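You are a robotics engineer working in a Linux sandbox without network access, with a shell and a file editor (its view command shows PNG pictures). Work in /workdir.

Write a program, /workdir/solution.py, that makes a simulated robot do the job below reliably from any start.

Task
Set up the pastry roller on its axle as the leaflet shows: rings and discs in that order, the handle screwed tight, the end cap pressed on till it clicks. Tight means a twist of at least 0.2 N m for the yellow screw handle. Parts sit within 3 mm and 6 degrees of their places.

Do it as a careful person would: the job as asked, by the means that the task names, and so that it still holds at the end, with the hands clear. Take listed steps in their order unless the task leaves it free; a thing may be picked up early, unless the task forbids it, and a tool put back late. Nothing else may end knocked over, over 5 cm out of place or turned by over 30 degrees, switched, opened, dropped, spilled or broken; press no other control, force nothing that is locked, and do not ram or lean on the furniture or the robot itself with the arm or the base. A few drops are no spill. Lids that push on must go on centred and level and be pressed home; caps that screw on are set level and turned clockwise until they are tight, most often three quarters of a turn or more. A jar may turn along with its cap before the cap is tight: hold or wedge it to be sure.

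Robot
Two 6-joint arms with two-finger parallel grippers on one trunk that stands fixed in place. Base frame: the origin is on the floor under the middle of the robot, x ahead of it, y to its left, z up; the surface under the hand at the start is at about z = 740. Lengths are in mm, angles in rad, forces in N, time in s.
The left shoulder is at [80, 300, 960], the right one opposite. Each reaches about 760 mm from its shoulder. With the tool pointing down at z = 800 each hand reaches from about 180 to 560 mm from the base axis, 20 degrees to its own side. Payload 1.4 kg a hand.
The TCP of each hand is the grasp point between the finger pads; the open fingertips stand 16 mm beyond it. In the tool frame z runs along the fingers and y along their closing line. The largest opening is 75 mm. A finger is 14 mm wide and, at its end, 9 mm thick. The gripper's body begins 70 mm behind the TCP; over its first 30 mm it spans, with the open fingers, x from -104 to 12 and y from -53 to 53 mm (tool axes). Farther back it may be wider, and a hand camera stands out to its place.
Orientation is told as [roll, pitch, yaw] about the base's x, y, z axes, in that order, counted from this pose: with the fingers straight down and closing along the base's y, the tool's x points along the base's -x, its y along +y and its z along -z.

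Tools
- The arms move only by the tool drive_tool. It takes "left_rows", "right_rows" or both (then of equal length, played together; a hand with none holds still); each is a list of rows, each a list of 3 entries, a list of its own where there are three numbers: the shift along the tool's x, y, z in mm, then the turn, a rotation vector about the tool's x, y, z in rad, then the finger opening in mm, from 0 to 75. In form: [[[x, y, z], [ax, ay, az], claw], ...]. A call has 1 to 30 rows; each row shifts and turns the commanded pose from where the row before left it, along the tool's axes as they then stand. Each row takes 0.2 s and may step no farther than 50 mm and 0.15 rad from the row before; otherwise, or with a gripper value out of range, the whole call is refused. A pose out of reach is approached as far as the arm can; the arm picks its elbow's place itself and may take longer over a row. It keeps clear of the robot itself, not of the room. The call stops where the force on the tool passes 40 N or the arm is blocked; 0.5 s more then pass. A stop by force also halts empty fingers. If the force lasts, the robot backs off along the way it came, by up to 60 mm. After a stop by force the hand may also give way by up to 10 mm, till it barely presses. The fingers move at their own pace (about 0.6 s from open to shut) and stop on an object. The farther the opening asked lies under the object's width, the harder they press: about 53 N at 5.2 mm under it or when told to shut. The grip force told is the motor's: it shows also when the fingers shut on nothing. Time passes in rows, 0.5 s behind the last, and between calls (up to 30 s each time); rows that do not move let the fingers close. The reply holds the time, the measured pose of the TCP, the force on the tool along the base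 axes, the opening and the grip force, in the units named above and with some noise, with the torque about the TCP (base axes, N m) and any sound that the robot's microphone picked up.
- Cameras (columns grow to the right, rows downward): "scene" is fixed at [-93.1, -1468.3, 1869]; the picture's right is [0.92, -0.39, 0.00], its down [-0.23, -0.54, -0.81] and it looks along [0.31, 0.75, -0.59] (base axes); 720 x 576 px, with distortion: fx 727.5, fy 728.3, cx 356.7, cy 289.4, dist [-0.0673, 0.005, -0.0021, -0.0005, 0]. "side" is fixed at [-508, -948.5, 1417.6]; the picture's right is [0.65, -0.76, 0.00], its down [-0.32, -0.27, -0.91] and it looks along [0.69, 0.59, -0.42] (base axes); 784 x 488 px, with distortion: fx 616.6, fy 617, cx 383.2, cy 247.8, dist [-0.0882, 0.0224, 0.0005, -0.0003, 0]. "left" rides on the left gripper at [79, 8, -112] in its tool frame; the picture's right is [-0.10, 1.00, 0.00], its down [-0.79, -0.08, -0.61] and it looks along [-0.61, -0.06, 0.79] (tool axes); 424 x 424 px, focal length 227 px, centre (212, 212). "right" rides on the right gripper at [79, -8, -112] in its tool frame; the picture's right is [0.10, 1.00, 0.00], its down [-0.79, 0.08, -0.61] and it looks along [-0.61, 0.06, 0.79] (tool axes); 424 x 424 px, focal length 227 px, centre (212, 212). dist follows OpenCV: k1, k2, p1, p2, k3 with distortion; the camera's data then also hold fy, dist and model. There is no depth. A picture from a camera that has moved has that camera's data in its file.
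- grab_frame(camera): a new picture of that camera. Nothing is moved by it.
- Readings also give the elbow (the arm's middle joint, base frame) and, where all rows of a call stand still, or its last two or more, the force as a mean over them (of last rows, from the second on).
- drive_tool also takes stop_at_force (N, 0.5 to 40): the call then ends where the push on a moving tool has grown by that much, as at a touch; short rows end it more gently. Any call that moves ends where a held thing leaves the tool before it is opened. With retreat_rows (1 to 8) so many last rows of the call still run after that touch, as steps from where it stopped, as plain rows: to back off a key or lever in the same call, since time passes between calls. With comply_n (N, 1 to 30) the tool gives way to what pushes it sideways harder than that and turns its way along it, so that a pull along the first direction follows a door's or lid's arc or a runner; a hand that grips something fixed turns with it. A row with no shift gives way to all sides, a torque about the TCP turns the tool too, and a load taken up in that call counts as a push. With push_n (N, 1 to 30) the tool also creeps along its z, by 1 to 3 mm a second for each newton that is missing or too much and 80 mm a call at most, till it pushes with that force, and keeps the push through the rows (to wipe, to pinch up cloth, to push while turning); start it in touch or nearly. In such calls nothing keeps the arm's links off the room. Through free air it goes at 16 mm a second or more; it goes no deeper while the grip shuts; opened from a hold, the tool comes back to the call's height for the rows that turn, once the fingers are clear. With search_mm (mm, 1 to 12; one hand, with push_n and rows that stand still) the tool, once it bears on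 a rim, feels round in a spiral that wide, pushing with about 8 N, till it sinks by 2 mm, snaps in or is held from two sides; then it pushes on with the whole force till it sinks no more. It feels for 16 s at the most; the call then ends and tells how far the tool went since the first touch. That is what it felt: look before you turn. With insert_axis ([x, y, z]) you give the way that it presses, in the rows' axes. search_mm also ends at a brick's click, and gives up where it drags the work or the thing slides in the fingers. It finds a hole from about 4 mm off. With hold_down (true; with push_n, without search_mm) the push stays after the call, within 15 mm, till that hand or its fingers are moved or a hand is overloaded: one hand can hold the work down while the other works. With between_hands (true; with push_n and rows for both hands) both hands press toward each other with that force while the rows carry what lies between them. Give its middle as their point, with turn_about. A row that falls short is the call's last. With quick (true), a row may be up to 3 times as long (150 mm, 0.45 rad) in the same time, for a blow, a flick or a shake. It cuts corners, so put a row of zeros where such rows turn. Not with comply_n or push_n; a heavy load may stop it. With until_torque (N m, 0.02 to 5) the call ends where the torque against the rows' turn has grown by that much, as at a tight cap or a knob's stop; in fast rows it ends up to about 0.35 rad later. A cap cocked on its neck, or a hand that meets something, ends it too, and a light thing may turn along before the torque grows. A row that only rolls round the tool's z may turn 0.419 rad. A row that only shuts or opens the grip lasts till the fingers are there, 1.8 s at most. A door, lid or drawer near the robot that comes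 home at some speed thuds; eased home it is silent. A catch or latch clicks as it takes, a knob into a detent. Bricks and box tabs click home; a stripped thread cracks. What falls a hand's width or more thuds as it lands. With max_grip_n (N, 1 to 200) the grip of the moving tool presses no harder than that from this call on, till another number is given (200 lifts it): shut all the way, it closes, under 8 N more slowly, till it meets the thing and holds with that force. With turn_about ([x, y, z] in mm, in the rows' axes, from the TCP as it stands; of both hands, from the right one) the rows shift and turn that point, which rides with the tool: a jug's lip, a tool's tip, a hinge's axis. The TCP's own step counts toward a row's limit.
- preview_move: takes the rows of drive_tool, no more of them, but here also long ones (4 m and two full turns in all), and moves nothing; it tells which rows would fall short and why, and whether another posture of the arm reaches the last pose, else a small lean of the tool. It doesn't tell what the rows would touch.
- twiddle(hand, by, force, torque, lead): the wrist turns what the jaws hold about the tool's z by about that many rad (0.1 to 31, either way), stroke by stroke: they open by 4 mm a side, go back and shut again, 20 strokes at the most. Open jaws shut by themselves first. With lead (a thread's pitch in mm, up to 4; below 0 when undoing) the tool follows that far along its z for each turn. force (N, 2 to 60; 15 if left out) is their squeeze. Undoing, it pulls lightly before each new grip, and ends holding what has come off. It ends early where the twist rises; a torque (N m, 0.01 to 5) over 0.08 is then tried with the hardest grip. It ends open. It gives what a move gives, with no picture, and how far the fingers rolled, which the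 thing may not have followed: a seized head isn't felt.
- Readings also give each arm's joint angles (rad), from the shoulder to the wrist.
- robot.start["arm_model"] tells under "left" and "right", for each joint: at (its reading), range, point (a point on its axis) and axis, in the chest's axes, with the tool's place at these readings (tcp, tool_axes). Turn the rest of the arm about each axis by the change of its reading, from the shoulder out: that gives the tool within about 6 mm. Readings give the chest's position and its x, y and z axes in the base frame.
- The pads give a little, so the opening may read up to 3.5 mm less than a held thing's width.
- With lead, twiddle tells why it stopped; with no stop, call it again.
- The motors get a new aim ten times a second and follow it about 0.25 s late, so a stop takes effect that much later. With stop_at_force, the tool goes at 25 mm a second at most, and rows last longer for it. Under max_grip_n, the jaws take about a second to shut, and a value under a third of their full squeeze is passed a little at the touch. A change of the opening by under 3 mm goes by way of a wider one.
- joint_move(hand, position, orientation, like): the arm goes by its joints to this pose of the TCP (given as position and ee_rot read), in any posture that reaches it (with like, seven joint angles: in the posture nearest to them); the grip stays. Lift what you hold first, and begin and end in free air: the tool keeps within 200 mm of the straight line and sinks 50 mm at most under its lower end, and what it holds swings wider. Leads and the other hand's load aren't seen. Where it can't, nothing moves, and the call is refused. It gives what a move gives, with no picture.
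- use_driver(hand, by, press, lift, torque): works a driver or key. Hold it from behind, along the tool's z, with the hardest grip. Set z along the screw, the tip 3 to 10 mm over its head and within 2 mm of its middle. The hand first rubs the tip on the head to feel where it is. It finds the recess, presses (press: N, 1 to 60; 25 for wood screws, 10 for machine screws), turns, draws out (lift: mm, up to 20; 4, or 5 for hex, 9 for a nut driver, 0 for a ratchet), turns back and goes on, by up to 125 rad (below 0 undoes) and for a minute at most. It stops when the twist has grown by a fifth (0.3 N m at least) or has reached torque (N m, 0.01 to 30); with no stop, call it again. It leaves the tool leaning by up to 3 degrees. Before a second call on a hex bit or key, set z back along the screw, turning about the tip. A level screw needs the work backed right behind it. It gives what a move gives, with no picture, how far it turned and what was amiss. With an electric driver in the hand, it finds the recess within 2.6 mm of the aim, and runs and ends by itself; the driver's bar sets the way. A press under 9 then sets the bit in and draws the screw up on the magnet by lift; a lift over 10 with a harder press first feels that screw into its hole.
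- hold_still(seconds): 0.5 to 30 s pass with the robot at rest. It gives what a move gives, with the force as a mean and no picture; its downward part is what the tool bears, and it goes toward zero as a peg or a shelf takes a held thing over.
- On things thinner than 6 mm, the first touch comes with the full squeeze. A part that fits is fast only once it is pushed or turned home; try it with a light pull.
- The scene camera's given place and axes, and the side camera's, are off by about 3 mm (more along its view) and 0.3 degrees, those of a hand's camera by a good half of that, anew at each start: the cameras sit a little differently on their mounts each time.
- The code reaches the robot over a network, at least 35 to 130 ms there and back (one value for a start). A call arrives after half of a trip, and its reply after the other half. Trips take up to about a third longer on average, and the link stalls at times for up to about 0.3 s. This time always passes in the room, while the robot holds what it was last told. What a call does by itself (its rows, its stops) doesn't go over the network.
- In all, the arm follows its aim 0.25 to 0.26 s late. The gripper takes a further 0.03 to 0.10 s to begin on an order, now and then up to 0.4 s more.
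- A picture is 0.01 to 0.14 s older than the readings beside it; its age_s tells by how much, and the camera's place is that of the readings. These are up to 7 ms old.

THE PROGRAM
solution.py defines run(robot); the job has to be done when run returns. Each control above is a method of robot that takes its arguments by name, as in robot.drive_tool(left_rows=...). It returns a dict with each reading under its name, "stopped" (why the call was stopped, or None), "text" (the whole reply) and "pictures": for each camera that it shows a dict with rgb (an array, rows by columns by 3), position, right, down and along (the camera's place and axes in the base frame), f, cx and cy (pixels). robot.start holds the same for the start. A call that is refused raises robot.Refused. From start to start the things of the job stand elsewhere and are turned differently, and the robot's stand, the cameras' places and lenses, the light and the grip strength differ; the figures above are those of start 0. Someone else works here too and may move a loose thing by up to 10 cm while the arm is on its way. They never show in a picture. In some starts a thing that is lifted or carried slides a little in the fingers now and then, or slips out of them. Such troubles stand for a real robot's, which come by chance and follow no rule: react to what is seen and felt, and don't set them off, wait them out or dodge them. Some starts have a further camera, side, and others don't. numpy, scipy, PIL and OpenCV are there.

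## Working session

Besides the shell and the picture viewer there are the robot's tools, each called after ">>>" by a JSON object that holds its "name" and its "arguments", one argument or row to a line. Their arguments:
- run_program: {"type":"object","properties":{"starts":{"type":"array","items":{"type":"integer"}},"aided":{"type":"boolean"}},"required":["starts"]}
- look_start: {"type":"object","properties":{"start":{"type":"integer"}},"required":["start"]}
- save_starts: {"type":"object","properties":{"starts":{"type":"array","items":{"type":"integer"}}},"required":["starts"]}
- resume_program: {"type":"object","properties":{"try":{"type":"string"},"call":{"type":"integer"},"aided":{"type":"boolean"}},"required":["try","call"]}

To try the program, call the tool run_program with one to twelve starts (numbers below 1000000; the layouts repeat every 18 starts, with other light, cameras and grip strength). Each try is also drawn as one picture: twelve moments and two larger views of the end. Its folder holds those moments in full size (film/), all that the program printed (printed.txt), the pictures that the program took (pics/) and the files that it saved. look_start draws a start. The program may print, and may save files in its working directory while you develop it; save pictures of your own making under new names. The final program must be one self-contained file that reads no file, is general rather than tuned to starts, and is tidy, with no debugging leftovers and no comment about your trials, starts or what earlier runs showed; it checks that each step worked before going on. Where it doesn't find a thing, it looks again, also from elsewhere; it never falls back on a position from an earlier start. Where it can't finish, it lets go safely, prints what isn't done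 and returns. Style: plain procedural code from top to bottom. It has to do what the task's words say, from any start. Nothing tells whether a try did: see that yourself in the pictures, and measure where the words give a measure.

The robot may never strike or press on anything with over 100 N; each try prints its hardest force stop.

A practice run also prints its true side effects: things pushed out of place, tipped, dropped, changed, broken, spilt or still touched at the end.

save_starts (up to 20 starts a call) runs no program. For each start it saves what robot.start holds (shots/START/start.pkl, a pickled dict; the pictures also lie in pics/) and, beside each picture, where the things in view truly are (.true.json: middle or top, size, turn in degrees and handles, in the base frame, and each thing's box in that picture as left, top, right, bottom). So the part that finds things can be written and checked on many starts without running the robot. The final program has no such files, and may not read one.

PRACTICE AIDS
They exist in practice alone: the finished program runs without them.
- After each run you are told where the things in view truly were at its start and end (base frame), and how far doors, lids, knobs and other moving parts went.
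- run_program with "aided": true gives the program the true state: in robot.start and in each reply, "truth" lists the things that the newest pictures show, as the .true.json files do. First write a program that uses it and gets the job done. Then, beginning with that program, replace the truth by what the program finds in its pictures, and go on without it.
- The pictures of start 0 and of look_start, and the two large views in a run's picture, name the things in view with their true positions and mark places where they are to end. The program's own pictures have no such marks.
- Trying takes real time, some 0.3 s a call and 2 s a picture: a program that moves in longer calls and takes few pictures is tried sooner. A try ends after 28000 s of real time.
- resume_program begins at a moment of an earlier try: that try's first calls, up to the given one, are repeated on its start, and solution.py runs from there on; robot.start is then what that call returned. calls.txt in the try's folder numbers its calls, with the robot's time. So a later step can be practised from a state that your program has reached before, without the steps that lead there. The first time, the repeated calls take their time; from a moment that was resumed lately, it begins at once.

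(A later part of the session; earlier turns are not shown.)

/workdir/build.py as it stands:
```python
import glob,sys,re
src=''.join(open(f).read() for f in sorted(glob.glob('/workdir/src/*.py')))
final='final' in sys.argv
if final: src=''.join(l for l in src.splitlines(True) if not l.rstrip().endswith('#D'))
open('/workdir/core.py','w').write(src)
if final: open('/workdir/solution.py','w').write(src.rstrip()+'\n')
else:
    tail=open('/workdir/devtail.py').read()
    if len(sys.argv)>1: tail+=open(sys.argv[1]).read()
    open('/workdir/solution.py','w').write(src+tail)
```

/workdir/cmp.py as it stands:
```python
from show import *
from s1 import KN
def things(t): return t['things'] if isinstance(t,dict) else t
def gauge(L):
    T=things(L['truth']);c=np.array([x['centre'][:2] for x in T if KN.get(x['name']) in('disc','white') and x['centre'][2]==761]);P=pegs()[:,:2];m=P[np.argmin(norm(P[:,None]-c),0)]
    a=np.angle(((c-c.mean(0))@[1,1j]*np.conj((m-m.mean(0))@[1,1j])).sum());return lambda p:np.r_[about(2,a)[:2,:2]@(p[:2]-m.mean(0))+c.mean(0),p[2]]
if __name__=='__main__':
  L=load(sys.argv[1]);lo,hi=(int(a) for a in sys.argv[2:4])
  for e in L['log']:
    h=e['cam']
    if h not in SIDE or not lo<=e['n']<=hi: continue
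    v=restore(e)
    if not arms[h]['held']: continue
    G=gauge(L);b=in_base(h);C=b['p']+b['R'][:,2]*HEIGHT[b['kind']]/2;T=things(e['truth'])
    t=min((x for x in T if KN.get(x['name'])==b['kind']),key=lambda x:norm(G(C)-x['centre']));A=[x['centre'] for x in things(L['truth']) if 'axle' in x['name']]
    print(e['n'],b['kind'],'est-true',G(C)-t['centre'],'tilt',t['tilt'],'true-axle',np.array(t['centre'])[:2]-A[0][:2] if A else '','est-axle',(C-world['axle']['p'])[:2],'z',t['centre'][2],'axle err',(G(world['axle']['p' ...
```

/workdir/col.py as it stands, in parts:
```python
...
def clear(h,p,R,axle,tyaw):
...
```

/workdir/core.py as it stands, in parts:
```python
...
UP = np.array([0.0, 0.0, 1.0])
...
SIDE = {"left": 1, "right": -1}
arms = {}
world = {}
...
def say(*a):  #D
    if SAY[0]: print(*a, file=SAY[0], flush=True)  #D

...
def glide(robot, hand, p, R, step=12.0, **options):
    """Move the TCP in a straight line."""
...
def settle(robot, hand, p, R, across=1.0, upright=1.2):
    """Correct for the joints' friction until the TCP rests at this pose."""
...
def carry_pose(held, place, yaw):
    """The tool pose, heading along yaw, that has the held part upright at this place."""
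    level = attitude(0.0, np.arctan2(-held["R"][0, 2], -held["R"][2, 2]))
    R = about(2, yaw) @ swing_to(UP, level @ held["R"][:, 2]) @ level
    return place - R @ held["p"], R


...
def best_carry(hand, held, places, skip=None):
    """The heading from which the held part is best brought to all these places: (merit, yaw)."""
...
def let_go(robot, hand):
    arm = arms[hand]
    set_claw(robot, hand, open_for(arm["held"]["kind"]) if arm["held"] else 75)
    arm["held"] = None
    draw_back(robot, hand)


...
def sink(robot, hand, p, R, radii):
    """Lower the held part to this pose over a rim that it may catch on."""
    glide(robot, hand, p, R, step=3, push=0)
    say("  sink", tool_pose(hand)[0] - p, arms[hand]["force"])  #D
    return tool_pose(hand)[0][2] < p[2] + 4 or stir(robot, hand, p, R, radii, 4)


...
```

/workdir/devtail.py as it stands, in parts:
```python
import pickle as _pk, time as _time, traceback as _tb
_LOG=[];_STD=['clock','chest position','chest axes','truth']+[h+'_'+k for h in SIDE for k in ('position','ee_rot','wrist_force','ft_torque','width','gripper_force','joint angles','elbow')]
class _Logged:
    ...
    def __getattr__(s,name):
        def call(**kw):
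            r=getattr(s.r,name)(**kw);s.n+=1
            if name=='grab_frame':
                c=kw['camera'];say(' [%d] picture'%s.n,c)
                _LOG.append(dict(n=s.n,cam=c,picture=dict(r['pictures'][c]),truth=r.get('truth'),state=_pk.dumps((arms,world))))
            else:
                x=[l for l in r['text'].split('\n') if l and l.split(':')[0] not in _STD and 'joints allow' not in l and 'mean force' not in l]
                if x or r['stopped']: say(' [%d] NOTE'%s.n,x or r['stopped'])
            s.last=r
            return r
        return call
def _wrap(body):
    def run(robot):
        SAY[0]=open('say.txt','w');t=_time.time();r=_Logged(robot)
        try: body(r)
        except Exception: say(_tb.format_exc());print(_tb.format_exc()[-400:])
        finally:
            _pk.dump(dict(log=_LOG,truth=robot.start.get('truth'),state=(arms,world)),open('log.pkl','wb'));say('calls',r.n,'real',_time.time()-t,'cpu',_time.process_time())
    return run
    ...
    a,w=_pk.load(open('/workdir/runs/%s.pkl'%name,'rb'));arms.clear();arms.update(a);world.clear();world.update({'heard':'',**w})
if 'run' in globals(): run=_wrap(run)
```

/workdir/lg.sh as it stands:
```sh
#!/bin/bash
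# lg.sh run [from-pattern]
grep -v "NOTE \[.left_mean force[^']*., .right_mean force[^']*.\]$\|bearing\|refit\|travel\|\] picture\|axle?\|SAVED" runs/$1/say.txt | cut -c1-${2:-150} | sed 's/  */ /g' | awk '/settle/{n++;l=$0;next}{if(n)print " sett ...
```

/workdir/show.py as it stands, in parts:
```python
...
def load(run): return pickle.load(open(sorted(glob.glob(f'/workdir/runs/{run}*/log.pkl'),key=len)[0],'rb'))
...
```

```bash
cd /workdir; for r in 20 25 19 22 26 27; do tail -1 runs/015_start$r/say.txt; done; ./lg.sh 015_start20 170 | sed -n '/PLAN handle/,$p' | head -70
```

```text
calls 383 real 925.0561857223511 cpu 108.645398539
calls 198 real 513.3485543727875 cpu 88.779571843
calls 390 real 859.8006093502045 cpu 118.714069131
calls 524 real 1416.0672190189362 cpu 108.337664239
calls 318 real 809.6626245975494 cpu 146.307835385
calls 333 real 987.1302392482758 cpu 72.779528908
PLAN handle [415.45 283.42 740. ] ('left', np.float64(0.5852176534307305), np.float64(0.8726646259971648), None)
 seen handle [414.3 282.01 740. ] [-1.15 -1.41 0. ] [0. 0. 1.] 0.95 True [0.89 0.88 0.95]
 settle x2 [ 0.58 -0.17 0.75]
 grip 22.9 [ 0.58 -0.17 0.75]
 hold [28.43 0.04 26.29] [-1.39 0.07 0.51] [ 0. -0. -0.] 0.92 0.92 22.9
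 hold [27.04 0.11 26.8 ] [ 1.31 -1.02 10.33] [-0.07 -0. 0.09] 0.50 0.72 22.9
 hold [28.35 -0.91 37.13] [ 5.9 0.65 -4.52] [ 0.06 0.01 -0.08] 0.70 0.94 22.9
 settle x4 [ 0.34 0.08 -1.17]
 sink [ 2.61 -1.6 8.06] [ 1.4 -3. 1.3]
 stir 2 [ 3.33 -3.51 5.91] [-0.8 1.3 2.6]
 stir 4 [ 3.04 -3. 6.26] [ 2.6 -3.4 4.7]
 thread None [ 1.28 -2.58 -7.65] [-0.7 0.1 1.9] [-0.16 -0.02 0.06]
 hold [34.25 -0.26 32.62] [-0.01 0.11 0.17] [ 0. -0. -0.] 0.89 0.89 22.9
 settle x2 [ 1.16 -0.2 1.42]
 stroke 2 [-0.3 0.05 0.35] [-0.9 1.1 2.8] [0.11 0.11 0.09] 22.8
 [296] NOTE ["left hand out of reach, approached as far as the arm can: row 1 (row 1: the arm can't take that pose from this posture; short by 0.0 mm and 0.07 rad)"]
 settle x8 [ -2.97 2.46 -27.35]
 stroke 3 [ 0.52 1.72 -23.18] [-4.9 2.7 0.6] [ 0.04 -0.03 0.07] 26.2
 settle x8 [ -3.57 5.71 -13.32]
 stroke 4 [ 1.57 6.4 -10.06] [-5.6 2.7 -0.5] [ 0.19 -0.16 0.1 ] 25.6
 settle x5 [0.1 0.81 0.06]
 stroke 5 [ 2.09 2.56 -1.1 ] [-6. 3.2 2.4] [0.2 0.04 0.07] 25.9
 [328] NOTE ["left hand out of reach, approached as far as the arm can: row 1 (row 1: the arm can't take that pose from this posture; short by 0.0 mm and 0.052 rad)"]
 settle x1 [ 0.06 -0.09 0.27]
 stroke 6 [-0.46 -2.78 -1.51] [-4.5 2. 3.1] [0.08 0.17 0.06] 25.6
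 [332] NOTE ["left hand out of reach, approached as far as the arm can: row 1 (row 1: the arm can't take that pose from this posture; short by 0.0 mm and 0.07 rad)"]
 settle x8 [ 3.51 -3.71 -36.41]
 [344] NOTE ["left hand out of reach, approached as far as the arm can: row 1 (row 1: the arm can't take that pose from this posture; short by 0.0 mm and 0.07 rad)"]
 SEARCH handle [ 507.05 -115.58 740. ]
 SEARCH handle [447. -3. 748.]
 SEARCH handle [388. 40. 740.]
 SEARCH handle [588. 40. 740.]
 SEARCH handle [488. 213.21 740. ]
 SEARCH handle [288. 213.21 740. ]
 SEARCH handle [188. 40. 740.]
 SEARCH handle [ 288. -133.21 740. ]
 SEARCH handle [ 488. -133.21 740. ]
 SEARCH handle [728. 40. 740.]
 SEARCH handle [388. 380. 740.]
 SEARCH handle [147.58 280.42 740. ]
 [372] NOTE ["left hand out of reach, approached as far as the arm can: row 10 (row 10: the arm would meet the robot's body; short by 7.0 mm and 0.0 rad)"]
 SEARCH handle [ 147.58 -200.42 740. ]
 SEARCH handle [ 388. -300. 740.]
 SEARCH handle [ 628.42 -200.42 740. ]
Traceback (most recent call last):
 File "solution.py", line 1684, in run
 mount(robot, kind)
 ~~~~~^^^^^^^^^^^^^
 File "solution.py", line 1633, in mount
 hand = fetch(robot, kind)
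 File "solution.py", line 1476, in fetch
 search(robot, kind)
 ~~~~~~^^^^^^^^^^^^^
 File "solution.py", line 1406, in search
 raise Unfinished(f"the {NAMES[kind]} is not to be found")
<run_path>.Unfinished: the screw handle is not to be found

calls 383 real 925.0561857223511 cpu 108.645398539
```

```bash
cd /workdir; ./lg.sh 015_start19 170 | sed -n '/PLAN handle/,$p' | head -40; echo; ./lg.sh 015_start26 170 | head -90
```

```text
PLAN handle [587.44 62.58 740. ] ('left', np.float64(0.08731882927580825), np.float64(0.6981317007977318), None)
 seen handle [586.75 62.49 740. ] [-0.69 -0.09 0. ] [0. 0. 1.] 0.93 True [0.98 0.88 0.93]
 settle x2 [ 0.09 -0.84 1. ]
 grip 22.9 [-0.29 -0.4 -0.58]
 hold [22.4 -0.05 30.45] [-2.27 -0.26 0.37] [-0. 0. 0.] 0.87 0.87 22.9
 hold [20.12 -0.31 30.82] [-0.16 -0.14 0.19] [-0. 0. 0.] 0.84 0.84 22.7
 hold [19.96 -0.45 31.02] [-0.04 -0.01 0.13] [ 0. -0. -0.] 0.84 0.84 22.7
 settle x7 [-0.22 0.12 0.18]
 sink [-0.87 0.74 2.37] [ 2.1 -2.7 3.5]
 thread None [-1.4 1.38 -7.28] [-4.9 3.1 1.5] [0.12 0.09 0.09]
 hold [19.92 -0.46 31.14] [ 0.1 0.36 -0.14] [ 0. -0.01 -0. ] 0.77 0.77 22.7
 settle x3 [ 0.42 -0.66 -2.22]
 stroke 2 [-1.24 -0.4 -4.9 ] [-5.7 3.6 0.2] [-0.06 -0.12 0.04] 23.4
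 [344] NOTE ["left hand out of reach, approached as far as the arm can: row 1 (row 1: the arm can't take that pose from this posture; short by 0.0 mm and 0.052 rad)"]
 settle x8 [ -1.82 2.15 -14.8 ]
 SEARCH handle [460.35 -69.9 740. ]
 SEARCH handle [456. 90. 748.]
 SEARCH handle [348. 104. 740.]
 SEARCH handle [548. 104. 740.]
 SEARCH handle [448. 277.21 740. ]
 SEARCH handle [248. 277.21 740. ]
 SEARCH handle [148. 104. 740.]
 SEARCH handle [248. -69.21 740. ]
 SEARCH handle [448. -69.21 740. ]
 SEARCH handle [688. 104. 740.]
 SEARCH handle [348. 444. 740.]
 SEARCH handle [ 348. -236. 740.]
 SEARCH handle [ 588.42 -136.42 740. ]
Traceback (most recent call last):
 File "solution.py", line 1684, in run
 mount(robot, kind)
 ~~~~~^^^^^^^^^^^^^
 File "solution.py", line 1633, in mount
 hand = fetch(robot, kind)
 File "solution.py", line 1476, in fetch
 search(robot, kind)
 ~~~~~~^^^^^^^^^^^^^
 File "solution.py", line 1406, in search
 raise Unfinished(f"the {NAMES[kind]} is not to be found")
<run_path>.Unfinished: the screw handle is not to be found

disc [327.89 94.6 756. ] 0.80 True
white [386.17 278.28 756. ] 0.76 True
disc [388.08 156.35 756. ] 0.73 True
white [449.02 97.57 756. ] 0.72 True
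green [411.13 -24.27 745.17] 0.72 False
blue [308.14 13. 740. ] 0.72 True
cap [506.05 313.76 740. ] 0.67 True
disc [267.22 153.19 756. ] 0.66 True
disc [508.68 159.39 756. ] 0.65 True
handle [603.5 -36.73 740. ] 0.59 True
orange [620.58 192.46 740. ] 0.58 True
PLAN white [386.17 278.28 756. ] ('right', np.float64(1.0572403996924415), np.float64(0.7853981633974483), None)
 seen white [386.5 278.24 756. ] [ 0.33 -0.04 0. ] [0. 0. 1.] 0.78 True [0.53 0.85 0.94]
 settle x3 [ 0.93 -0.19 -0.81]
 grip 52.5 [ 1.19 0.32 -0.86]
 hold [5.38 0.02 7.19] [ 0.74 -0. -0.64] [ 0. 0. -0.] 0.88 0.88 52.5
 hold [6.12 0.02 6.55] [ 0.91 0.22 -0.83] [ 0. -0. -0.] 0.88 0.88 52.5
 hold [7.03 0.24 5.73] [ 0.4 -0.09 -0.53] [-0. 0. 0.] 0.91 0.91 52.5
 settle x3 [ 0.19 0.74 -0.14]
 sink [2.57 1.87 5.36] [-1. -0.8 2. ]
 stir 2 [2.59 0.11 5.65] [-0.1 0.1 2.3]
 stir 4 [3.3 1.62 5.51] [2.5 1.1 2.3]
 stir 6 [3.23 1.45 5.62] [0.6 0.8 2.9]
 hold [7.43 0.15 5.2 ] [-0.16 -0.06 -0.16] [-0. -0.01 0. ] 0.86 0.86 52.5
 hold [7.26 0.09 5.04] [ 0.05 -0.02 0.07] [-0. 0. 0.] 0.83 0.83 52.5
 settle x4 [ 0.5 -0.05 0.11]
 sink [0.43 0. 0.25] [-1. -0.4 0.9]
PLAN white [449.02 97.57 756. ] ('right', np.float64(1.3198736990200923), np.float64(0.5235987755982988), None)
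 seen white [448.54 95.89 756. ] [-0.48 -1.69 0. ] [0. 0. 1.] 0.94 True [0.9 0.63 0.94]
 settle x2 [ 0.46 1.05 -0.02]
 grip 50.7 [ 0.42 1.65 -0.21]
 hold [ 5.58 -0.01 9.07] [ 2.32 0.39 -0.45] [ 0.01 -0.01 -0.01] 0.78 0.78 50.7
 hold [7.9 0.38 8.63] [ 0.15 -0.02 -0.06] [ 0.01 0.01 -0. ] 0.78 0.78 50.7
 hold [8.05 0.37 8.57] [-0.07 0.12 0. ] [ 0. -0. -0.] 0.77 0.77 50.7
 settle x1 [0.14 0.32 0.05]
 sink [3.41 1.42 7.03] [4.2 2.4 3.2]
 stir 2 [ 1.29 -1.41 5.82] [-0.6 -1.1 1.1]
 stir 4 [ 3.67 -0.38 5.61] [3.4 2.6 3.9]
 stir 6 [4.39 0.96 5.24] [4.7 3. 5.9]
 hold [7.98 0.48 8.57] [ 0.31 -0.12 -0.45] [-0.01 -0.01 0. ] 0.82 0.82 50.7
 hold [8.29 0.36 8.12] [ 0.15 -0.1 -0.21] [ 0. 0.01 -0. ] 0.86 0.86 50.7
 settle x5 [ 0.1 -0.14 -1.12]
 sink [-1.08 2.17 5.29] [1.2 0.1 2. ]
 stir 2 [-2.72 -3.65 0.34] [ 2.6 0.4 -0.1]
PLAN white [389.78 34.39 756. ] ('right', np.float64(1.3159450137331716), np.float64(0.5235987755982988), None)
 seen white [390.37 34.78 756. ] [0.59 0.38 0. ] [0. 0. 1.] 0.95 True [0.81 0.54 0.95]
 settle x2 [-0.95 -0.5 -0.15]
 grip 53.9 [-1.09 0.7 -0.18]
 hold [ 4.46 -0.01 9.76] [0.54 0.16 0.12] [ 0. -0.01 -0. ] 0.85 0.85 53.9
 hold [5. 0.15 9.88] [-0.27 0.08 0.62] [ 0.01 0.01 -0. ] 0.69 0.69 51.1
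 hold [ 4.73 0.23 10.49] [-0.18 0.05 0.23] [ 0. -0. -0.] 0.69 0.69 51.1
 settle x2 [ 0.22 -0.24 0.2 ]
 sink [4.94 1.76 7.04] [3.4 1.2 2.1]
 stir 2 [ 1.22 -0.99 5.63] [0.4 0.3 1.2]
 stir 4 [4.66 0.87 6.24] [2. 0.9 4.4]
 stir 6 [4.11 1.3 5.91] [2.3 1.1 5.2]
 hold [ 4.55 0.27 10.72] [-0.03 0.06 0.14] [ 0. -0.01 -0. ] 0.76 0.76 51.1
 hold [ 4.52 0.34 10.86] [-0.01 0.05 0.04] [ 0. 0. -0.] 0.82 0.82 51.1
 settle x2 [-0.39 0.11 -0.42]
 sink [0.36 2.42 1.66] [0.1 0. 1.8]
PLAN white [449.69 96.08 756. ] ('right', np.float64(1.3171296123425646), np.float64(0.5235987755982988), None)
 seen white [446.15 94.3 756. ] [-3.54 -1.79 0. ] [0. 0. 1.] 0.95 True [0.91 0.59 0.95]
 settle x4 [-0.24 0.61 -0.21]
 grip 53.9 [1.85 0.96 0.19]
 hold [5.49 0.02 9.58] [-0.06 0.23 -0.65] [ 0.01 -0. -0. ] 0.84 0.84 53.9
 hold [5.44 0.24 8.93] [ 0.03 -0.04 -0.01] [-0. 0.01 0. ] 0.82 0.82 53.9
 hold [5.46 0.2 8.92] [-0.01 0.04 -0.08] [ 0. -0. -0.] 0.81 0.81 53.9
 settle x1 [ 0.73 -0.27 -0.45]
 sink [3.37 1.01 7.54] [3.5 1.3 2.8]
 stir 2 [2.43 0.46 6.78] [2.1 1.3 4.3]
 stir 4 [3.98 0.18 6.23] [3.7 2.8 5.1]
 stir 6 [3.89 0.8 7.03] [3.3 2.1 4.1]
 hold [5.45 0.24 8.84] [ 0.22 -0.01 -0.22] [-0. -0.01 0. ] 0.83 0.83 53.9
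 hold [5.67 0.23 8.62] [-0.02 -0.03 0.01] [ 0.01 0.01 -0. ] 0.88 0.88 53.9
 settle x2 [-0.15 0.69 0.29]
 sink [1.86 3.01 5.41] [-3.4 -3.8 3.8]
 stir 2 [2.31 2.47 5.46] [2.8 2. 4.5]
 stir 4 [3.04 3.2 6.68] [2. 0.6 4.6]
 [151] NOTE ["right hand out of reach, approached as far as the arm can: row 1 (row 1: the arm can't take that pose from this posture; short by 0.0 mm and 0.052 rad)"]
PLAN white [389.78 34.39 756. ] ('right', np.float64(1.3159450137331716), np.float64(0.5235987755982988), None)
 seen white [390.22 37.4 756. ] [0.44 3.01 0. ] [0. 0. 1.] 0.96 True [0.89 0.5 0.96]
 settle x8 [1.64 1.78 0.82]
 grip 50.6 [0.02 0.7 0.72]
 hold [ 5.11 0. 10.42] [ 1.72 0.15 -0.67] [ 0.01 0. -0. ] 0.73 0.73 50.6
 hold [6.83 0.15 9.75] [ 0.1 0.15 -0.19] [ 0.01 0.01 -0.01] 0.75 0.75 50.6
 hold [6.93 0.3 9.56] [ 0.16 0. -0.22] [-0. -0. 0.] 0.74 0.74 50.6
 settle x8 [-6.09 -2.42 -6.16]
 sink [0.56 0.86 5.97] [-0.8 -0.4 3.4]
 stir 2 [ 1.52 -0.41 5.76] [-1.7 -2. 6.4]
 stir 4 [ 2.06 -0.62 5.81] [3.3 2. 8.4]
```

```bash
cd /workdir; cat > t28.py <<'E'
from show import *
for run,lo,hi in (('015_start20',270,345),('015_start19',325,360),('015_start26',135,155)):
    L=load(run);print(run)
    for e in L['log']:
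        if lo<=e['n']<=hi and e['cam'] in SIDE:
            a,w=pickle.loads(e['state']);h=e['cam'];np.set_printoptions(precision=3)
            print(e['n'],h,a[h]['q'],(a[h]['aim']-a[h]['q']),a[h]['bias'],a[h]['errors'][:6])
E
python3 t28.py; grep -n "" runs/015_start20/say.txt | sed -n '/ thread /,$p' | head -30 | cut -c1-200
```

```text
015_start20
270 left [ 0.218  0.199  2.505 -0.293  2.138  0.564] [-0.001  0.007  0.003 -0.003  0.006  0.009] [ 0.    -0.002 -0.016  0.007 -0.001  0.001] [-0.012  0.013  0.007  0.023  0.003  0.01 ]
277 left [ 0.208  0.199  2.564 -0.379  2.096  0.511] [-0.001 -0.015 -0.017  0.018  0.004  0.004] [-0.    -0.005 -0.009  0.012 -0.002 -0.001] [-0.012  0.013  0.007  0.023  0.003  0.01 ]
279 left [0.827 0.791 0.805 0.738 2.002 0.412] [ 0.005  0.022 -0.039  0.022  0.006  0.012] [ 0.001  0.005 -0.021  0.015 -0.001  0.003] [-0.012  0.013  0.007  0.023  0.003  0.01 ]
281 left [0.859 0.649 1.138 0.459 2.059 0.398] [ 0.006 -0.019  0.01  -0.02   0.012 -0.009] [ 0.002 -0.003 -0.009  0.003  0.003 -0.001] [-0.012  0.014  0.007  0.023  0.003  0.01 ]
290 left [ 0.63   0.812  0.866  0.649  1.082 -0.438] [-0.006  0.042 -0.033  0.061  0.007 -0.014] [-0.001  0.007 -0.02   0.007  0.001  0.003] [-0.012  0.014  0.007  0.023  0.003  0.01 ]
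015_start19
325 left [0.813 0.738 0.827 0.937 1.951 0.485] [ 0.004 -0.032  0.027 -0.014  0.011 -0.002] [-0.001 -0.018  0.018 -0.018  0.003 -0.007] [ 0.007  0.007 -0.004  0.032 -0.017  0.016]
327 left [0.82  0.717 0.913 0.866 1.958 0.478] [ 0.005 -0.036  0.028 -0.022  0.011 -0.007] [ 0.    -0.022  0.02  -0.017  0.004 -0.004] [ 0.007  0.008 -0.004  0.032 -0.017  0.016]
337 left [ 0.653  0.675  1.049  0.754  1.206 -0.475] [-0.008  0.024  0.017  0.006  0.005 -0.02 ] [-0.006 -0.02   0.028 -0.025  0.001 -0.003] [ 0.007  0.008 -0.004  0.032 -0.017  0.016]
359 left [0.782 0.833 0.867 1.194 1.693 0.476] [-0.009  0.081 -0.148  0.124 -0.001 -0.01 ] [-0.004  0.068 -0.114  0.115  0.003 -0.005] [ 0.007  0.008 -0.004  0.032 -0.017  0.016]
015_start26
135 right [0.578 0.634 1.084 0.815 1.555 0.035] [-0.003  0.01   0.002 -0.006 -0.003 -0.003] [ 0.    -0.001 -0.005  0.     0.002  0.003] [ 0.015  0.048 -0.021  0.092  0.016 -0.008]
143 right [ 0.785  0.901  1.281  0.375  1.382 -0.278] [ 0.006  0.011  0.002 -0.004 -0.011 -0.006] [ 0.001 -0.001 -0.005  0.002 -0.001  0.001] [ 0.015  0.048 -0.021  0.092  0.016 -0.008]
145 right [ 0.791  0.918  1.295  0.339  1.375 -0.281] [ 0.008  0.01   0.016 -0.017 -0.001 -0.005] [ 0.004 -0.001  0.003 -0.006  0.003  0.001] [ 0.015  0.048 -0.021  0.093  0.016 -0.009]
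154 right [ 0.764  0.571  1.874  0.106  1.272 -0.463] [ 0.005 -0.001 -0.073  0.111  0.009  0.005] [ 0.007  0.01  -0.022  0.02   0.011  0.008] [ 0.015  0.048 -0.021  0.093  0.016 -0.009]
408:  thread None [ 1.28 -2.58 -7.65] [-0.7  0.1  1.9] [-0.16 -0.02  0.06]
409: [290] picture left
410:  hold [34.25 -0.26 32.62] [-0.01  0.11  0.17] [ 0. -0. -0.] 0.89 0.89 22.9
411:   settle [2.13 0.04 1.35]
412:   settle [ 1.16 -0.2   1.42]
413:  stroke 2 [-0.3   0.05  0.35] [-0.9  1.1  2.8] [0.11 0.11 0.09] 22.8
414: [296] NOTE ["left hand out of reach, approached as far as the arm can: row 1 (row 1: the arm can't take that pose from this posture; short by 0.0 mm and 0.07 rad)"]
415:   settle [-0.51  1.91  0.36]
416:   settle [-1.48  1.39 -3.67]
417:   settle [-1.67  0.45 -7.93]
418:   settle [ -0.93   0.37 -11.79]
419:   settle [ -1.     0.57 -15.29]
420:   settle [ -1.6    1.32 -20.77]
421:   settle [ -1.82   1.12 -21.71]
422:   settle [ -2.97   2.46 -27.35]
423:  stroke 3 [  0.52   1.72 -23.18] [-4.9  2.7  0.6] [ 0.04 -0.03  0.07] 26.2
424:   settle [ -1.06   4.05 -18.6 ]
425:   settle [ -1.84   2.68 -19.99]
426:   settle [ -2.53   3.32 -19.98]
427:   settle [ -3.84   3.44 -18.04]
428:   settle [ -4.18   3.74 -17.04]
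429:   settle [ -4.57   4.84 -16.59]
430:   settle [ -4.13   5.26 -14.03]
431:   settle [ -3.57   5.71 -13.32]
432:  stroke 4 [  1.57   6.4  -10.06] [-5.6  2.7 -0.5] [ 0.19 -0.16  0.1 ] 25.6
433:   settle [-1.14  2.09  6.02]
434:   settle [-0.55  2.61  3.83]
435:   settle [-1.31 -0.55 -0.34]
436:   settle [-1.5  -0.35 -0.16]
437:   settle [0.1  0.81 0.06]
```

```bash
cd /workdir; python3 - <<'E'
s=open('devtail.py').read()
s=s.replace("            s.last=r\n","            s.last=r;_CALLS.append((s.n,name,kw,r['text']))\n")
s=s.replace("_LOG=[];","_LOG=[];_CALLS=[];")
s=s.replace("_pk.dump(dict(log=_LOG,","_pk.dump(dict(log=_LOG,calls=_CALLS,")
s=s.replace("if 'run' in globals()","""def _load_at(run,n):
    e=[e for e in _pk.load(open('/workdir/runs/%s/log.pkl'%run,'rb'))['log'] if e['n']==n][0]
    a,w=_pk.loads(e['state']);arms.clear();arms.update(a);world.clear();world.update(w)
if 'run' in globals()""")
open('devtail.py','w').write(s)
E
grep -n "" runs/015_start26/say.txt | sed -n '/\[143\]/,/\[154\]/p' | cut -c1-200
cat > x5.py <<'E'
@_wrap
def run(robot):
    np.set_printoptions(precision=3)
    _load_at('015_start26',145);h='right';arm=arms[h]
    real=robot.r.drive_tool
    def spy(**kw):
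        pv=robot.r.preview_move(**{k:v for k,v in kw.items() if 'rows' in k})
        r=real(**kw);rows=kw['right_rows']
        say('   rows',len(rows),np.array(rows[0][0]),np.array(rows[0][1]),'aim',arm['aim'],'q',r['right_joint angles'],'| preview',[l for l in pv['text'].split('\n') if l.split(':')[0] not in _STD])
        return r
    robot.drive_tool=spy
    place=np.array([449.69,96.08,756.]);merit,yaw=best_carry(h,arm['held'],[place,place+30*UP])
    p,R=carry_pose(arm['held'],place+8*UP,yaw)
    glide(robot,h,p+4*UP,R,step=6);settle(robot,h,p+4*UP,R)
    sink(robot,h,p-7.5*UP,R,(2,4))
    let_go(robot,h)
E
python3 build.py x5.py
```

```text
203: [143] picture right
204:  hold [5.45 0.24 8.84] [ 0.22 -0.01 -0.22] [-0.   -0.01  0.  ] 0.83 0.83 53.9
205:  bearing right [4.07 0.78 1.12] [-0.26 -0.01  0.66] [0.94 0.   0.   0.89 0.85 0.  ]
206:  refit 23 [-5.38  0.63 -1.72 -1.31  4.85 -1.83  0.    0.  ] rms 2.26
207: [145] picture right
208:  hold [5.67 0.23 8.62] [-0.02 -0.03  0.01] [ 0.01  0.01 -0.  ] 0.88 0.88 53.9
209:   settle [ 0.63 -1.26 -1.  ]
210:   settle [-0.15  0.69  0.29]
211:  sink [1.86 3.01 5.41] [-3.4 -3.8  3.8]
212:  stir 2 [2.31 2.47 5.46] [2.8 2.  4.5]
213:  stir 4 [3.04 3.2  6.68] [2.  0.6 4.6]
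214: [151] NOTE ["right hand out of reach, approached as far as the arm can: row 1 (row 1: the arm can't take that pose from this posture; short by 0.0 mm and 0.052 rad)"]
215:PLAN white [389.78  34.39 756.  ] ('right', np.float64(1.3159450137331716), np.float64(0.5235987755982988), None)
216:  travel right 1 22.0 [389.4   32.94 811.86]
217: [154] picture right
```

>>> {"name": "resume_program", "arguments": {
  "try": "015_start26",
  "call": 145,
  "aided": true
}}

```text
start 26: the program ran to its end; ended at 300 s after 22 calls; force stops 0; side effects: none; picture: runs/016_start26/film.png
truly, at the start (base frame, mm): white guide ring middle [450.0, 92.0, 761.0], turned -45.0 degrees; yellow fluted disc middle [267.0, 153.0, 761.0], turned -45.0 degrees; orange ribbed ring middle [622.0, 186.0, 749.0], turned -73.0 degrees; yellow fluted disc middle [389.0, 153.0, 761.0], turned -45.0 degrees; green dotted ring middle [411.0, -30.0, 753.0], turned -168.0 degrees; yellow fluted disc middle [510.0, 153.0, 761.0], turned -45.0 degrees; blue grooved ring middle [305.0, 8.0, 749.0], turned -107.0 degrees; yellow fluted disc middle [328.0, 92.0, 761.0], turned -45.0 degrees; white guide ring middle [389.0, 275.0, 761.0], turned -45.0 degrees; yellow screw handle middle [603.0, -45.0, 772.0], turned 76.0 degrees; black end cap middle [509.0, 308.0, 749.0], turned 41.0 degrees; wooden peg board middle [389.0, 153.0, 751.0], turned -45.0 degrees; roller axle middle [509.0, -31.0, 844.0], turned -45.0 degrees; yellow pineapple cookie middle [164.0, 320.0, 757.0], turned -45.0 degrees; brown cocoa cookie middle [117.0, 273.0, 757.0], turned -45.0 degrees; brown cocoa cookie middle [211.0, 366.0, 757.0], turned -45.0 degrees
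truly, at the end (base frame, mm): white guide ring middle [446.0, 87.0, 761.0], turned -46.0 degrees; yellow fluted disc middle [265.0, 152.0, 761.0], turned -46.0 degrees; orange ribbed ring middle [622.0, 186.0, 749.0], turned -73.0 degrees; yellow fluted disc middle [387.0, 151.0, 761.0], turned -46.0 degrees; green dotted ring middle [413.0, -34.0, 749.0], turned -167.0 degrees; yellow fluted disc middle [508.0, 149.0, 761.0], turned -46.0 degrees; blue grooved ring middle [305.0, 8.0, 749.0], turned -107.0 degrees; yellow fluted disc middle [325.0, 91.0, 761.0], turned -46.0 degrees; white guide ring middle [385.0, 31.0, 761.0], turned -48.0 degrees; yellow screw handle middle [603.0, -45.0, 772.0], turned 76.0 degrees; black end cap middle [509.0, 308.0, 749.0], turned 41.0 degrees; wooden peg board middle [386.0, 151.0, 751.0], turned -46.0 degrees; roller axle middle [509.0, -31.0, 844.0], turned -45.0 degrees; yellow pineapple cookie middle [211.0, 460.0, 757.0], turned -45.0 degrees; white sugar cookie middle [164.0, 413.0, 757.0], turned -45.0 degrees; brown cocoa cookie middle [257.0, 506.0, 757.0], turned -45.0 degrees
```

```bash
cd /workdir; cat runs/016_start26/say.txt | cut -c1-420; python3 cmp.py 015_start26 0 140
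```

```text
   rows 2 [ 2.593 -1.634  2.515] [ 0.011  0.004 -0.   ] aim [ 0.799  0.928  1.311  0.322  1.374 -0.286] q [0.794, 0.932, 0.0, 1.311, 0.312, 1.384, -0.286] | preview ['every row is in reach']
   settle [ 0.846 -0.621 -0.818]
   rows 1 [-9.379  1.539 -7.041] [-0.006 -0.023  0.01 ] aim [ 0.802  0.939  1.324  0.298  1.391 -0.285] q [0.796, 0.93, 0.0, 1.321, 0.3, 1.382, -0.279] | preview ['every row is in reach']
   settle [-0.608  0.274 -1.901]
   rows 1 [-2.842 -8.798 -4.472] [ 0.008 -0.002  0.002] aim [ 0.802  0.918  1.326  0.297  1.379 -0.271] q [0.791, 0.929, 0.0, 1.318, 0.316, 1.381, -0.283] | preview ['every row is in reach']
   settle [-3.113 -0.793 -1.719]
   rows 1 [-4.226 -2.774  0.058] [ 0.01  -0.016  0.006] aim [ 0.788  0.916  1.308  0.315  1.378 -0.281] q [0.789, 0.929, 0.0, 1.312, 0.304, 1.381, -0.281] | preview ['every row is in reach']
   settle [0.867 2.043 1.047]
   rows 1 [8.972 1.553 0.125] [-0.004  0.026  0.006] aim [ 0.786  0.915  1.306  0.299  1.382 -0.273] q [0.789, 0.929, 0.0, 1.325, 0.309, 1.381, -0.281] | preview ['every row is in reach']
   settle [-2.9   -2.009 -3.276]
   rows 1 [-7.377 -2.508 -1.804] [ 0.007 -0.015 -0.002] aim [ 0.785  0.915  1.318  0.315  1.385 -0.273] q [0.787, 0.927, 0.0, 1.314, 0.314, 1.384, -0.281] | preview ['every row is in reach']
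   settle [ 0.217 -0.897  0.668]
   rows 5 [11.467  4.908 10.577] [-0.01   0.018 -0.001] aim [ 0.784  0.915  1.301  0.315  1.387 -0.273] q [0.794, 0.944, 0.0, 1.314, 0.283, 1.382, -0.276] | preview ['every row is in reach']
  sink [2.655 2.235 5.912] [-1.  -1.5  1.1]
   rows 13 [14.805 -6.891  1.447] [-0.001  0.047  0.01 ] aim [ 0.799  0.959  1.324  0.27   1.378 -0.272] q [0.794, 0.941, 0.0, 1.321, 0.279, 1.384, -0.274] | preview ['every row is in reach']
  stir 2 [2.22  1.417 5.622] [2.6 0.1 2.8]
   rows 13 [ 3.952 -9.812  4.153] [-0.004  0.01   0.003] aim [ 0.799  0.955  1.335  0.298  1.391 -0.271] q [0.796, 0.951, 0.0, 1.321, 0.29, 1.386, -0.276] | preview ['every row is in reach']
  stir 4 [-1.244 -1.43  -0.388] [1.9 1.6 2.2]
   rows 2 [0 0 0] [0 0 0] aim [ 0.799  0.951  1.336  0.296  1.393 -0.27 ] q [0.794, 0.951, 0.0, 1.323, 0.288, 1.381, -0.276] | preview ['every row is in reach']
   rows 5 [-14.871  -7.084 -17.861] [ 0.004 -0.032 -0.   ] aim [ 0.799  0.951  1.336  0.296  1.393 -0.27 ] q [0.778, 0.808, 0.0, 1.354, 0.394, 1.377, -0.283] | preview ['every row is in reach']
calls 0 real 35.186997413635254 cpu 1.41383008
36 white est-true [0.7 0.9 2.9] tilt 1 true-axle [-121.  302.] est-axle [-119.1  286. ] z 788.0 axle err [-5.4 15.2]
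38 white est-true [ 2.5  3.  -0.5] tilt 1 true-axle [-9. 13.] est-axle [-1.1  0.8] z 969.0 axle err [-5.4 15.2]
40 white est-true [ 0.9  2.1 -2.8] tilt 0 true-axle [-6. 12.] est-axle [-0.2  0.3] z 963.0 axle err [-4.9 13.8]
50 white est-true [ 2.1  1.3 -1. ] tilt 1 true-axle [-121.   60.] est-axle [-114.7   45.9] z 793.0 axle err [-4.9 13.8]
52 white est-true [ 2.6  2.6 -1. ] tilt 1 true-axle [-123.   59.] est-axle [-115.6   46.2] z 780.0 axle err [-5.5 13.7]
68 white est-true [0.6 2.2 1. ] tilt 1 true-axle [-63. 117.] est-axle [-58.5 104.6] z 793.0 axle err [-5.5 13.8]
70 white est-true [-0.6  1.8 -2.8] tilt 0 true-axle [-7. 13.] est-axle [-2.1  1. ] z 973.0 axle err [-5.5 13.8]
72 white est-true [ 0.3  1.9 -3.6] tilt 1 true-axle [-6. 14.] est-axle [-0.7  2.1] z 962.0 axle err [-5.1 13.7]
80 white est-true [-0.3  1.1 -0.8] tilt 1 true-axle [-56. 122.] est-axle [-52.8 108.6] z 795.0 axle err [-5.1 13.7]
82 white est-true [0.2 1.1 1.2] tilt 1 true-axle [-59. 121.] est-axle [-55.3 107.6] z 777.0 axle err [-5.  13.7]
100 white est-true [1.8 2.4 1.2] tilt 1 true-axle [-123.   59.] est-axle [-116.9   45.9] z 796.0 axle err [-4.9 13.8]
102 white est-true [-1.3  1.8 -1.4] tilt 0 true-axle [-6. 13.] est-axle [-2.4  1. ] z 972.0 axle err [-4.9 13.8]
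104 white est-true [-0.2  1.6 -1.4] tilt 1 true-axle [-4. 13.] est-axle [0.7 1.9] z 957.0 axle err [-5.  12.7]
113 white est-true [ 2.3  2.4 -0.1] tilt 0 true-axle [-120.   58.] est-axle [-113.4   46. ] z 792.0 axle err [-5.  12.7]
115 white est-true [ 2.5  1.7 -1.1] tilt 1 true-axle [-122.   60.] est-axle [-115.4   47.2] z 781.0 axle err [-4.8 12.8]
131 white est-true [0.1 2.  0.5] tilt 1 true-axle [-66. 117.] est-axle [-62.8 105.3] z 793.0 axle err [-4.7 12.8]
133 white est-true [-0.1  2.1 -1.9] tilt 0 true-axle [-8. 12.] est-axle [-3.4  1.3] z 973.0 axle err [-4.7 12.8]
135 white est-true [ 0.4  2.4 -0.8] tilt 1 true-axle [-5. 11.] est-axle [-0.1  0.6] z 957.0 axle err [-4.5 12.8]
```

```bash
cd /workdir; head -64 runs/015_start26/say.txt | cut -c1-170; python3 show.py 015_start26 2,4,6,8,12,16,20,38,40 0,0,424,300 1.2 3
```

```text
  travel left 1 50.0 [ 213.28  457.82 1070.  ]
  travel right 1 50.0 [ 235.48   -3.4  1069.01]
 [3] picture right
  bearing right [  9.38 -10.74  -4.25] [-5.73  0.21  0.93] [0.77]
  refit 1 [ 0.04 -0.12  0.    0.05  0.03 -0.02  0.    0.  ] rms 0.05
  travel right 1 50.0 [ 456.85 -120.84 1021.76]
 [5] picture right
  bearing right [7.71 4.33 6.68] [0.81 1.2  0.27] [0.6]
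  refit 2 [-0.55  0.06 -0.43  0.04 -0.43  0.3   0.    0.  ] rms 0.37
  travel right 1 50.0 [ 295.07 -119.22 1016.34]
 [7] picture right
  bearing right [3.97 0.39 4.86] [-0.48 -0.04  0.36] [0.67]
  refit 3 [-0.44 -0.   -1.1   0.72  0.74  0.01  0.    0.  ] rms 0.52
  travel right 1 22.0 [ 177.3   -79.04 1004.63]
 [9] picture right
  bearing right [-2.85  4.94  2.62] [-1.34 -0.86  0.17] [0.58]
  refit 4 [ 0.02 -0.36 -0.39  1.54  0.92 -0.44  0.    0.  ] rms 0.62
  axle? [518.2  -18.98 740.  ] [0.82 0.82 0.87 0.89 0.79]
  axle? [501.32 115.18 740.  ] [0.23 0.21 0.22 0.15 0.12]
  axle? [518.21 -18.98 740.  ] [0.88 0.83 0.87 0.89 0.79]
  axle? [481.6 118.5 740. ] [0.25 0.19 0.16 0.23 0.38]
  axle? [518.2  -18.98 740.  ] [0.82 0.89 0.87 0.9  0.79]
  axle? [482.09 118.95 740.  ] [0.39 0.24 0.1  0.24 0.38]
  refit 4 [ 0.02 -0.36 -0.39  1.54  0.92 -0.44  0.    0.  ] rms 0.62
  travel right 1 22.0 [342.05 117.99 823.07]
 [11] picture right
  bearing right [0.98 2.51 1.79] [ 0.51  0.45 -0.16] [0.45 0.   0.65 0.99]
  refit 5 [ 0.04  0.21  0.09 -0.65 -1.09  0.44  0.    0.  ] rms 0.83
  travel right 2 22.0 [444.06 -10.46 900.38]
 [13] picture right
  bearing right [-2.47  3.94 -1.87] [0.31 0.69 0.24] [0.44 0.4  0.   0.  ]
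  refit 6 [-0.19  0.08  0.89 -0.67 -1.66 -2.04  0.08 -0.03] rms 0.89
  travel right 2 22.0 [385.05 135.3  836.8 ]
 [16] picture right
  bearing right [ 1.22 -1.93 -0.28] [ 0.09  0.39 -0.26] [0.91 0.   0.94 0.97 0.94 0.86]
  refit 7 [-0.35  0.67 -0.15  0.01 -1.13  1.22  0.    0.  ] rms 0.91
  travel right 2 22.0 [492.48 -64.81 885.13]
 [18] picture right
  bearing right [ 1.31  3.01 -2.2 ] [0.04 0.13 0.11] [0.52 0.41 0.91 0.89 0.91 0.8 ]
  refit 8 [-0.27 -2.77  1.21  0.55  0.59  0.75 -0.59 -5.82] rms 1.26
  travel right 2 22.0 [350.76 175.3  822.35]
 [20] picture right
  bearing right [ 3.49 -0.83  1.43] [ 0.06  0.19 -0.04] [0.88 0.   1.   1.   0.91 0.95]
  refit 9 [-1.9   0.41 -0.88 -0.26  1.    0.39  0.    0.  ] rms 1.31
  travel right 1 22.0 [303.22 -32.9  933.03]
 [22] picture right
  bearing right [-0.71  2.83 -5.6 ] [-0.67 -1.06  0.27] [0.76 0.35 0.87 0.   0.83 0.93]
  refit 10 [ 0.57 -0.87  3.68  4.29  2.16 -1.9   0.3   2.3 ] rms 1.54
  travel right 1 22.0 [344.43 183.24 841.45]
 [24] picture right
  bearing right [ 1.   -1.17 -0.19] [ 0.09  0.12 -0.14] [0.97 0.25 0.97 0.98 1.   0.96]
  refit 11 [-0.78  0.85  0.33  0.11 -0.21  1.19  0.    0.  ] rms 1.51
  travel right 1 22.0 [415.35 -46.01 904.76]
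 [26] picture right
  bearing right [ 0.71 -1.89  0.02] [-0.02 -0.08 -0.16] [0.91 0.35 0.95 0.98 0.   0.96]
  refit 12 [-0.24  1.04 -0.18  1.18  0.44  1.6   0.35 10.64] rms 1.95
disc [327.89  94.6  756.  ] 0.80 True
white [386.17 278.28 756.  ] 0.76 True
disc [388.08 156.35 756.  ] 0.73 True
white [449.02  97.57 756.  ] 0.72 True
green [411.13 -24.27 745.17] 0.72 False
blue [308.14  13.   740.  ] 0.72 True
cap [506.05 313.76 740.  ] 0.67 True
disc [267.22 153.19 756.  ] 0.66 True
```

View /workdir/v/a.png

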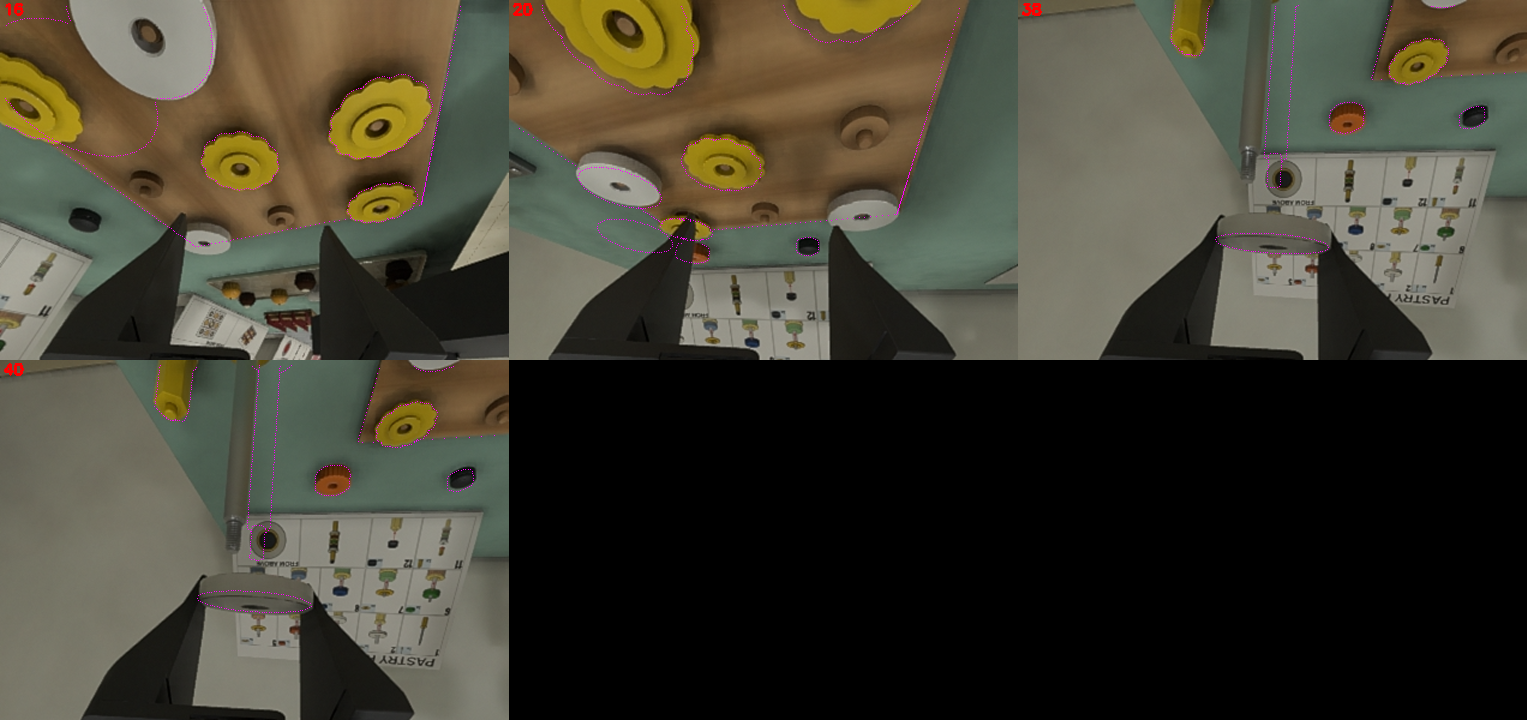

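```bash
cd /workdir; python3 show.py 015_start26 9,13,18,22,24,26 0,0,424,300 1.2 3
```

```text
(no output)
```

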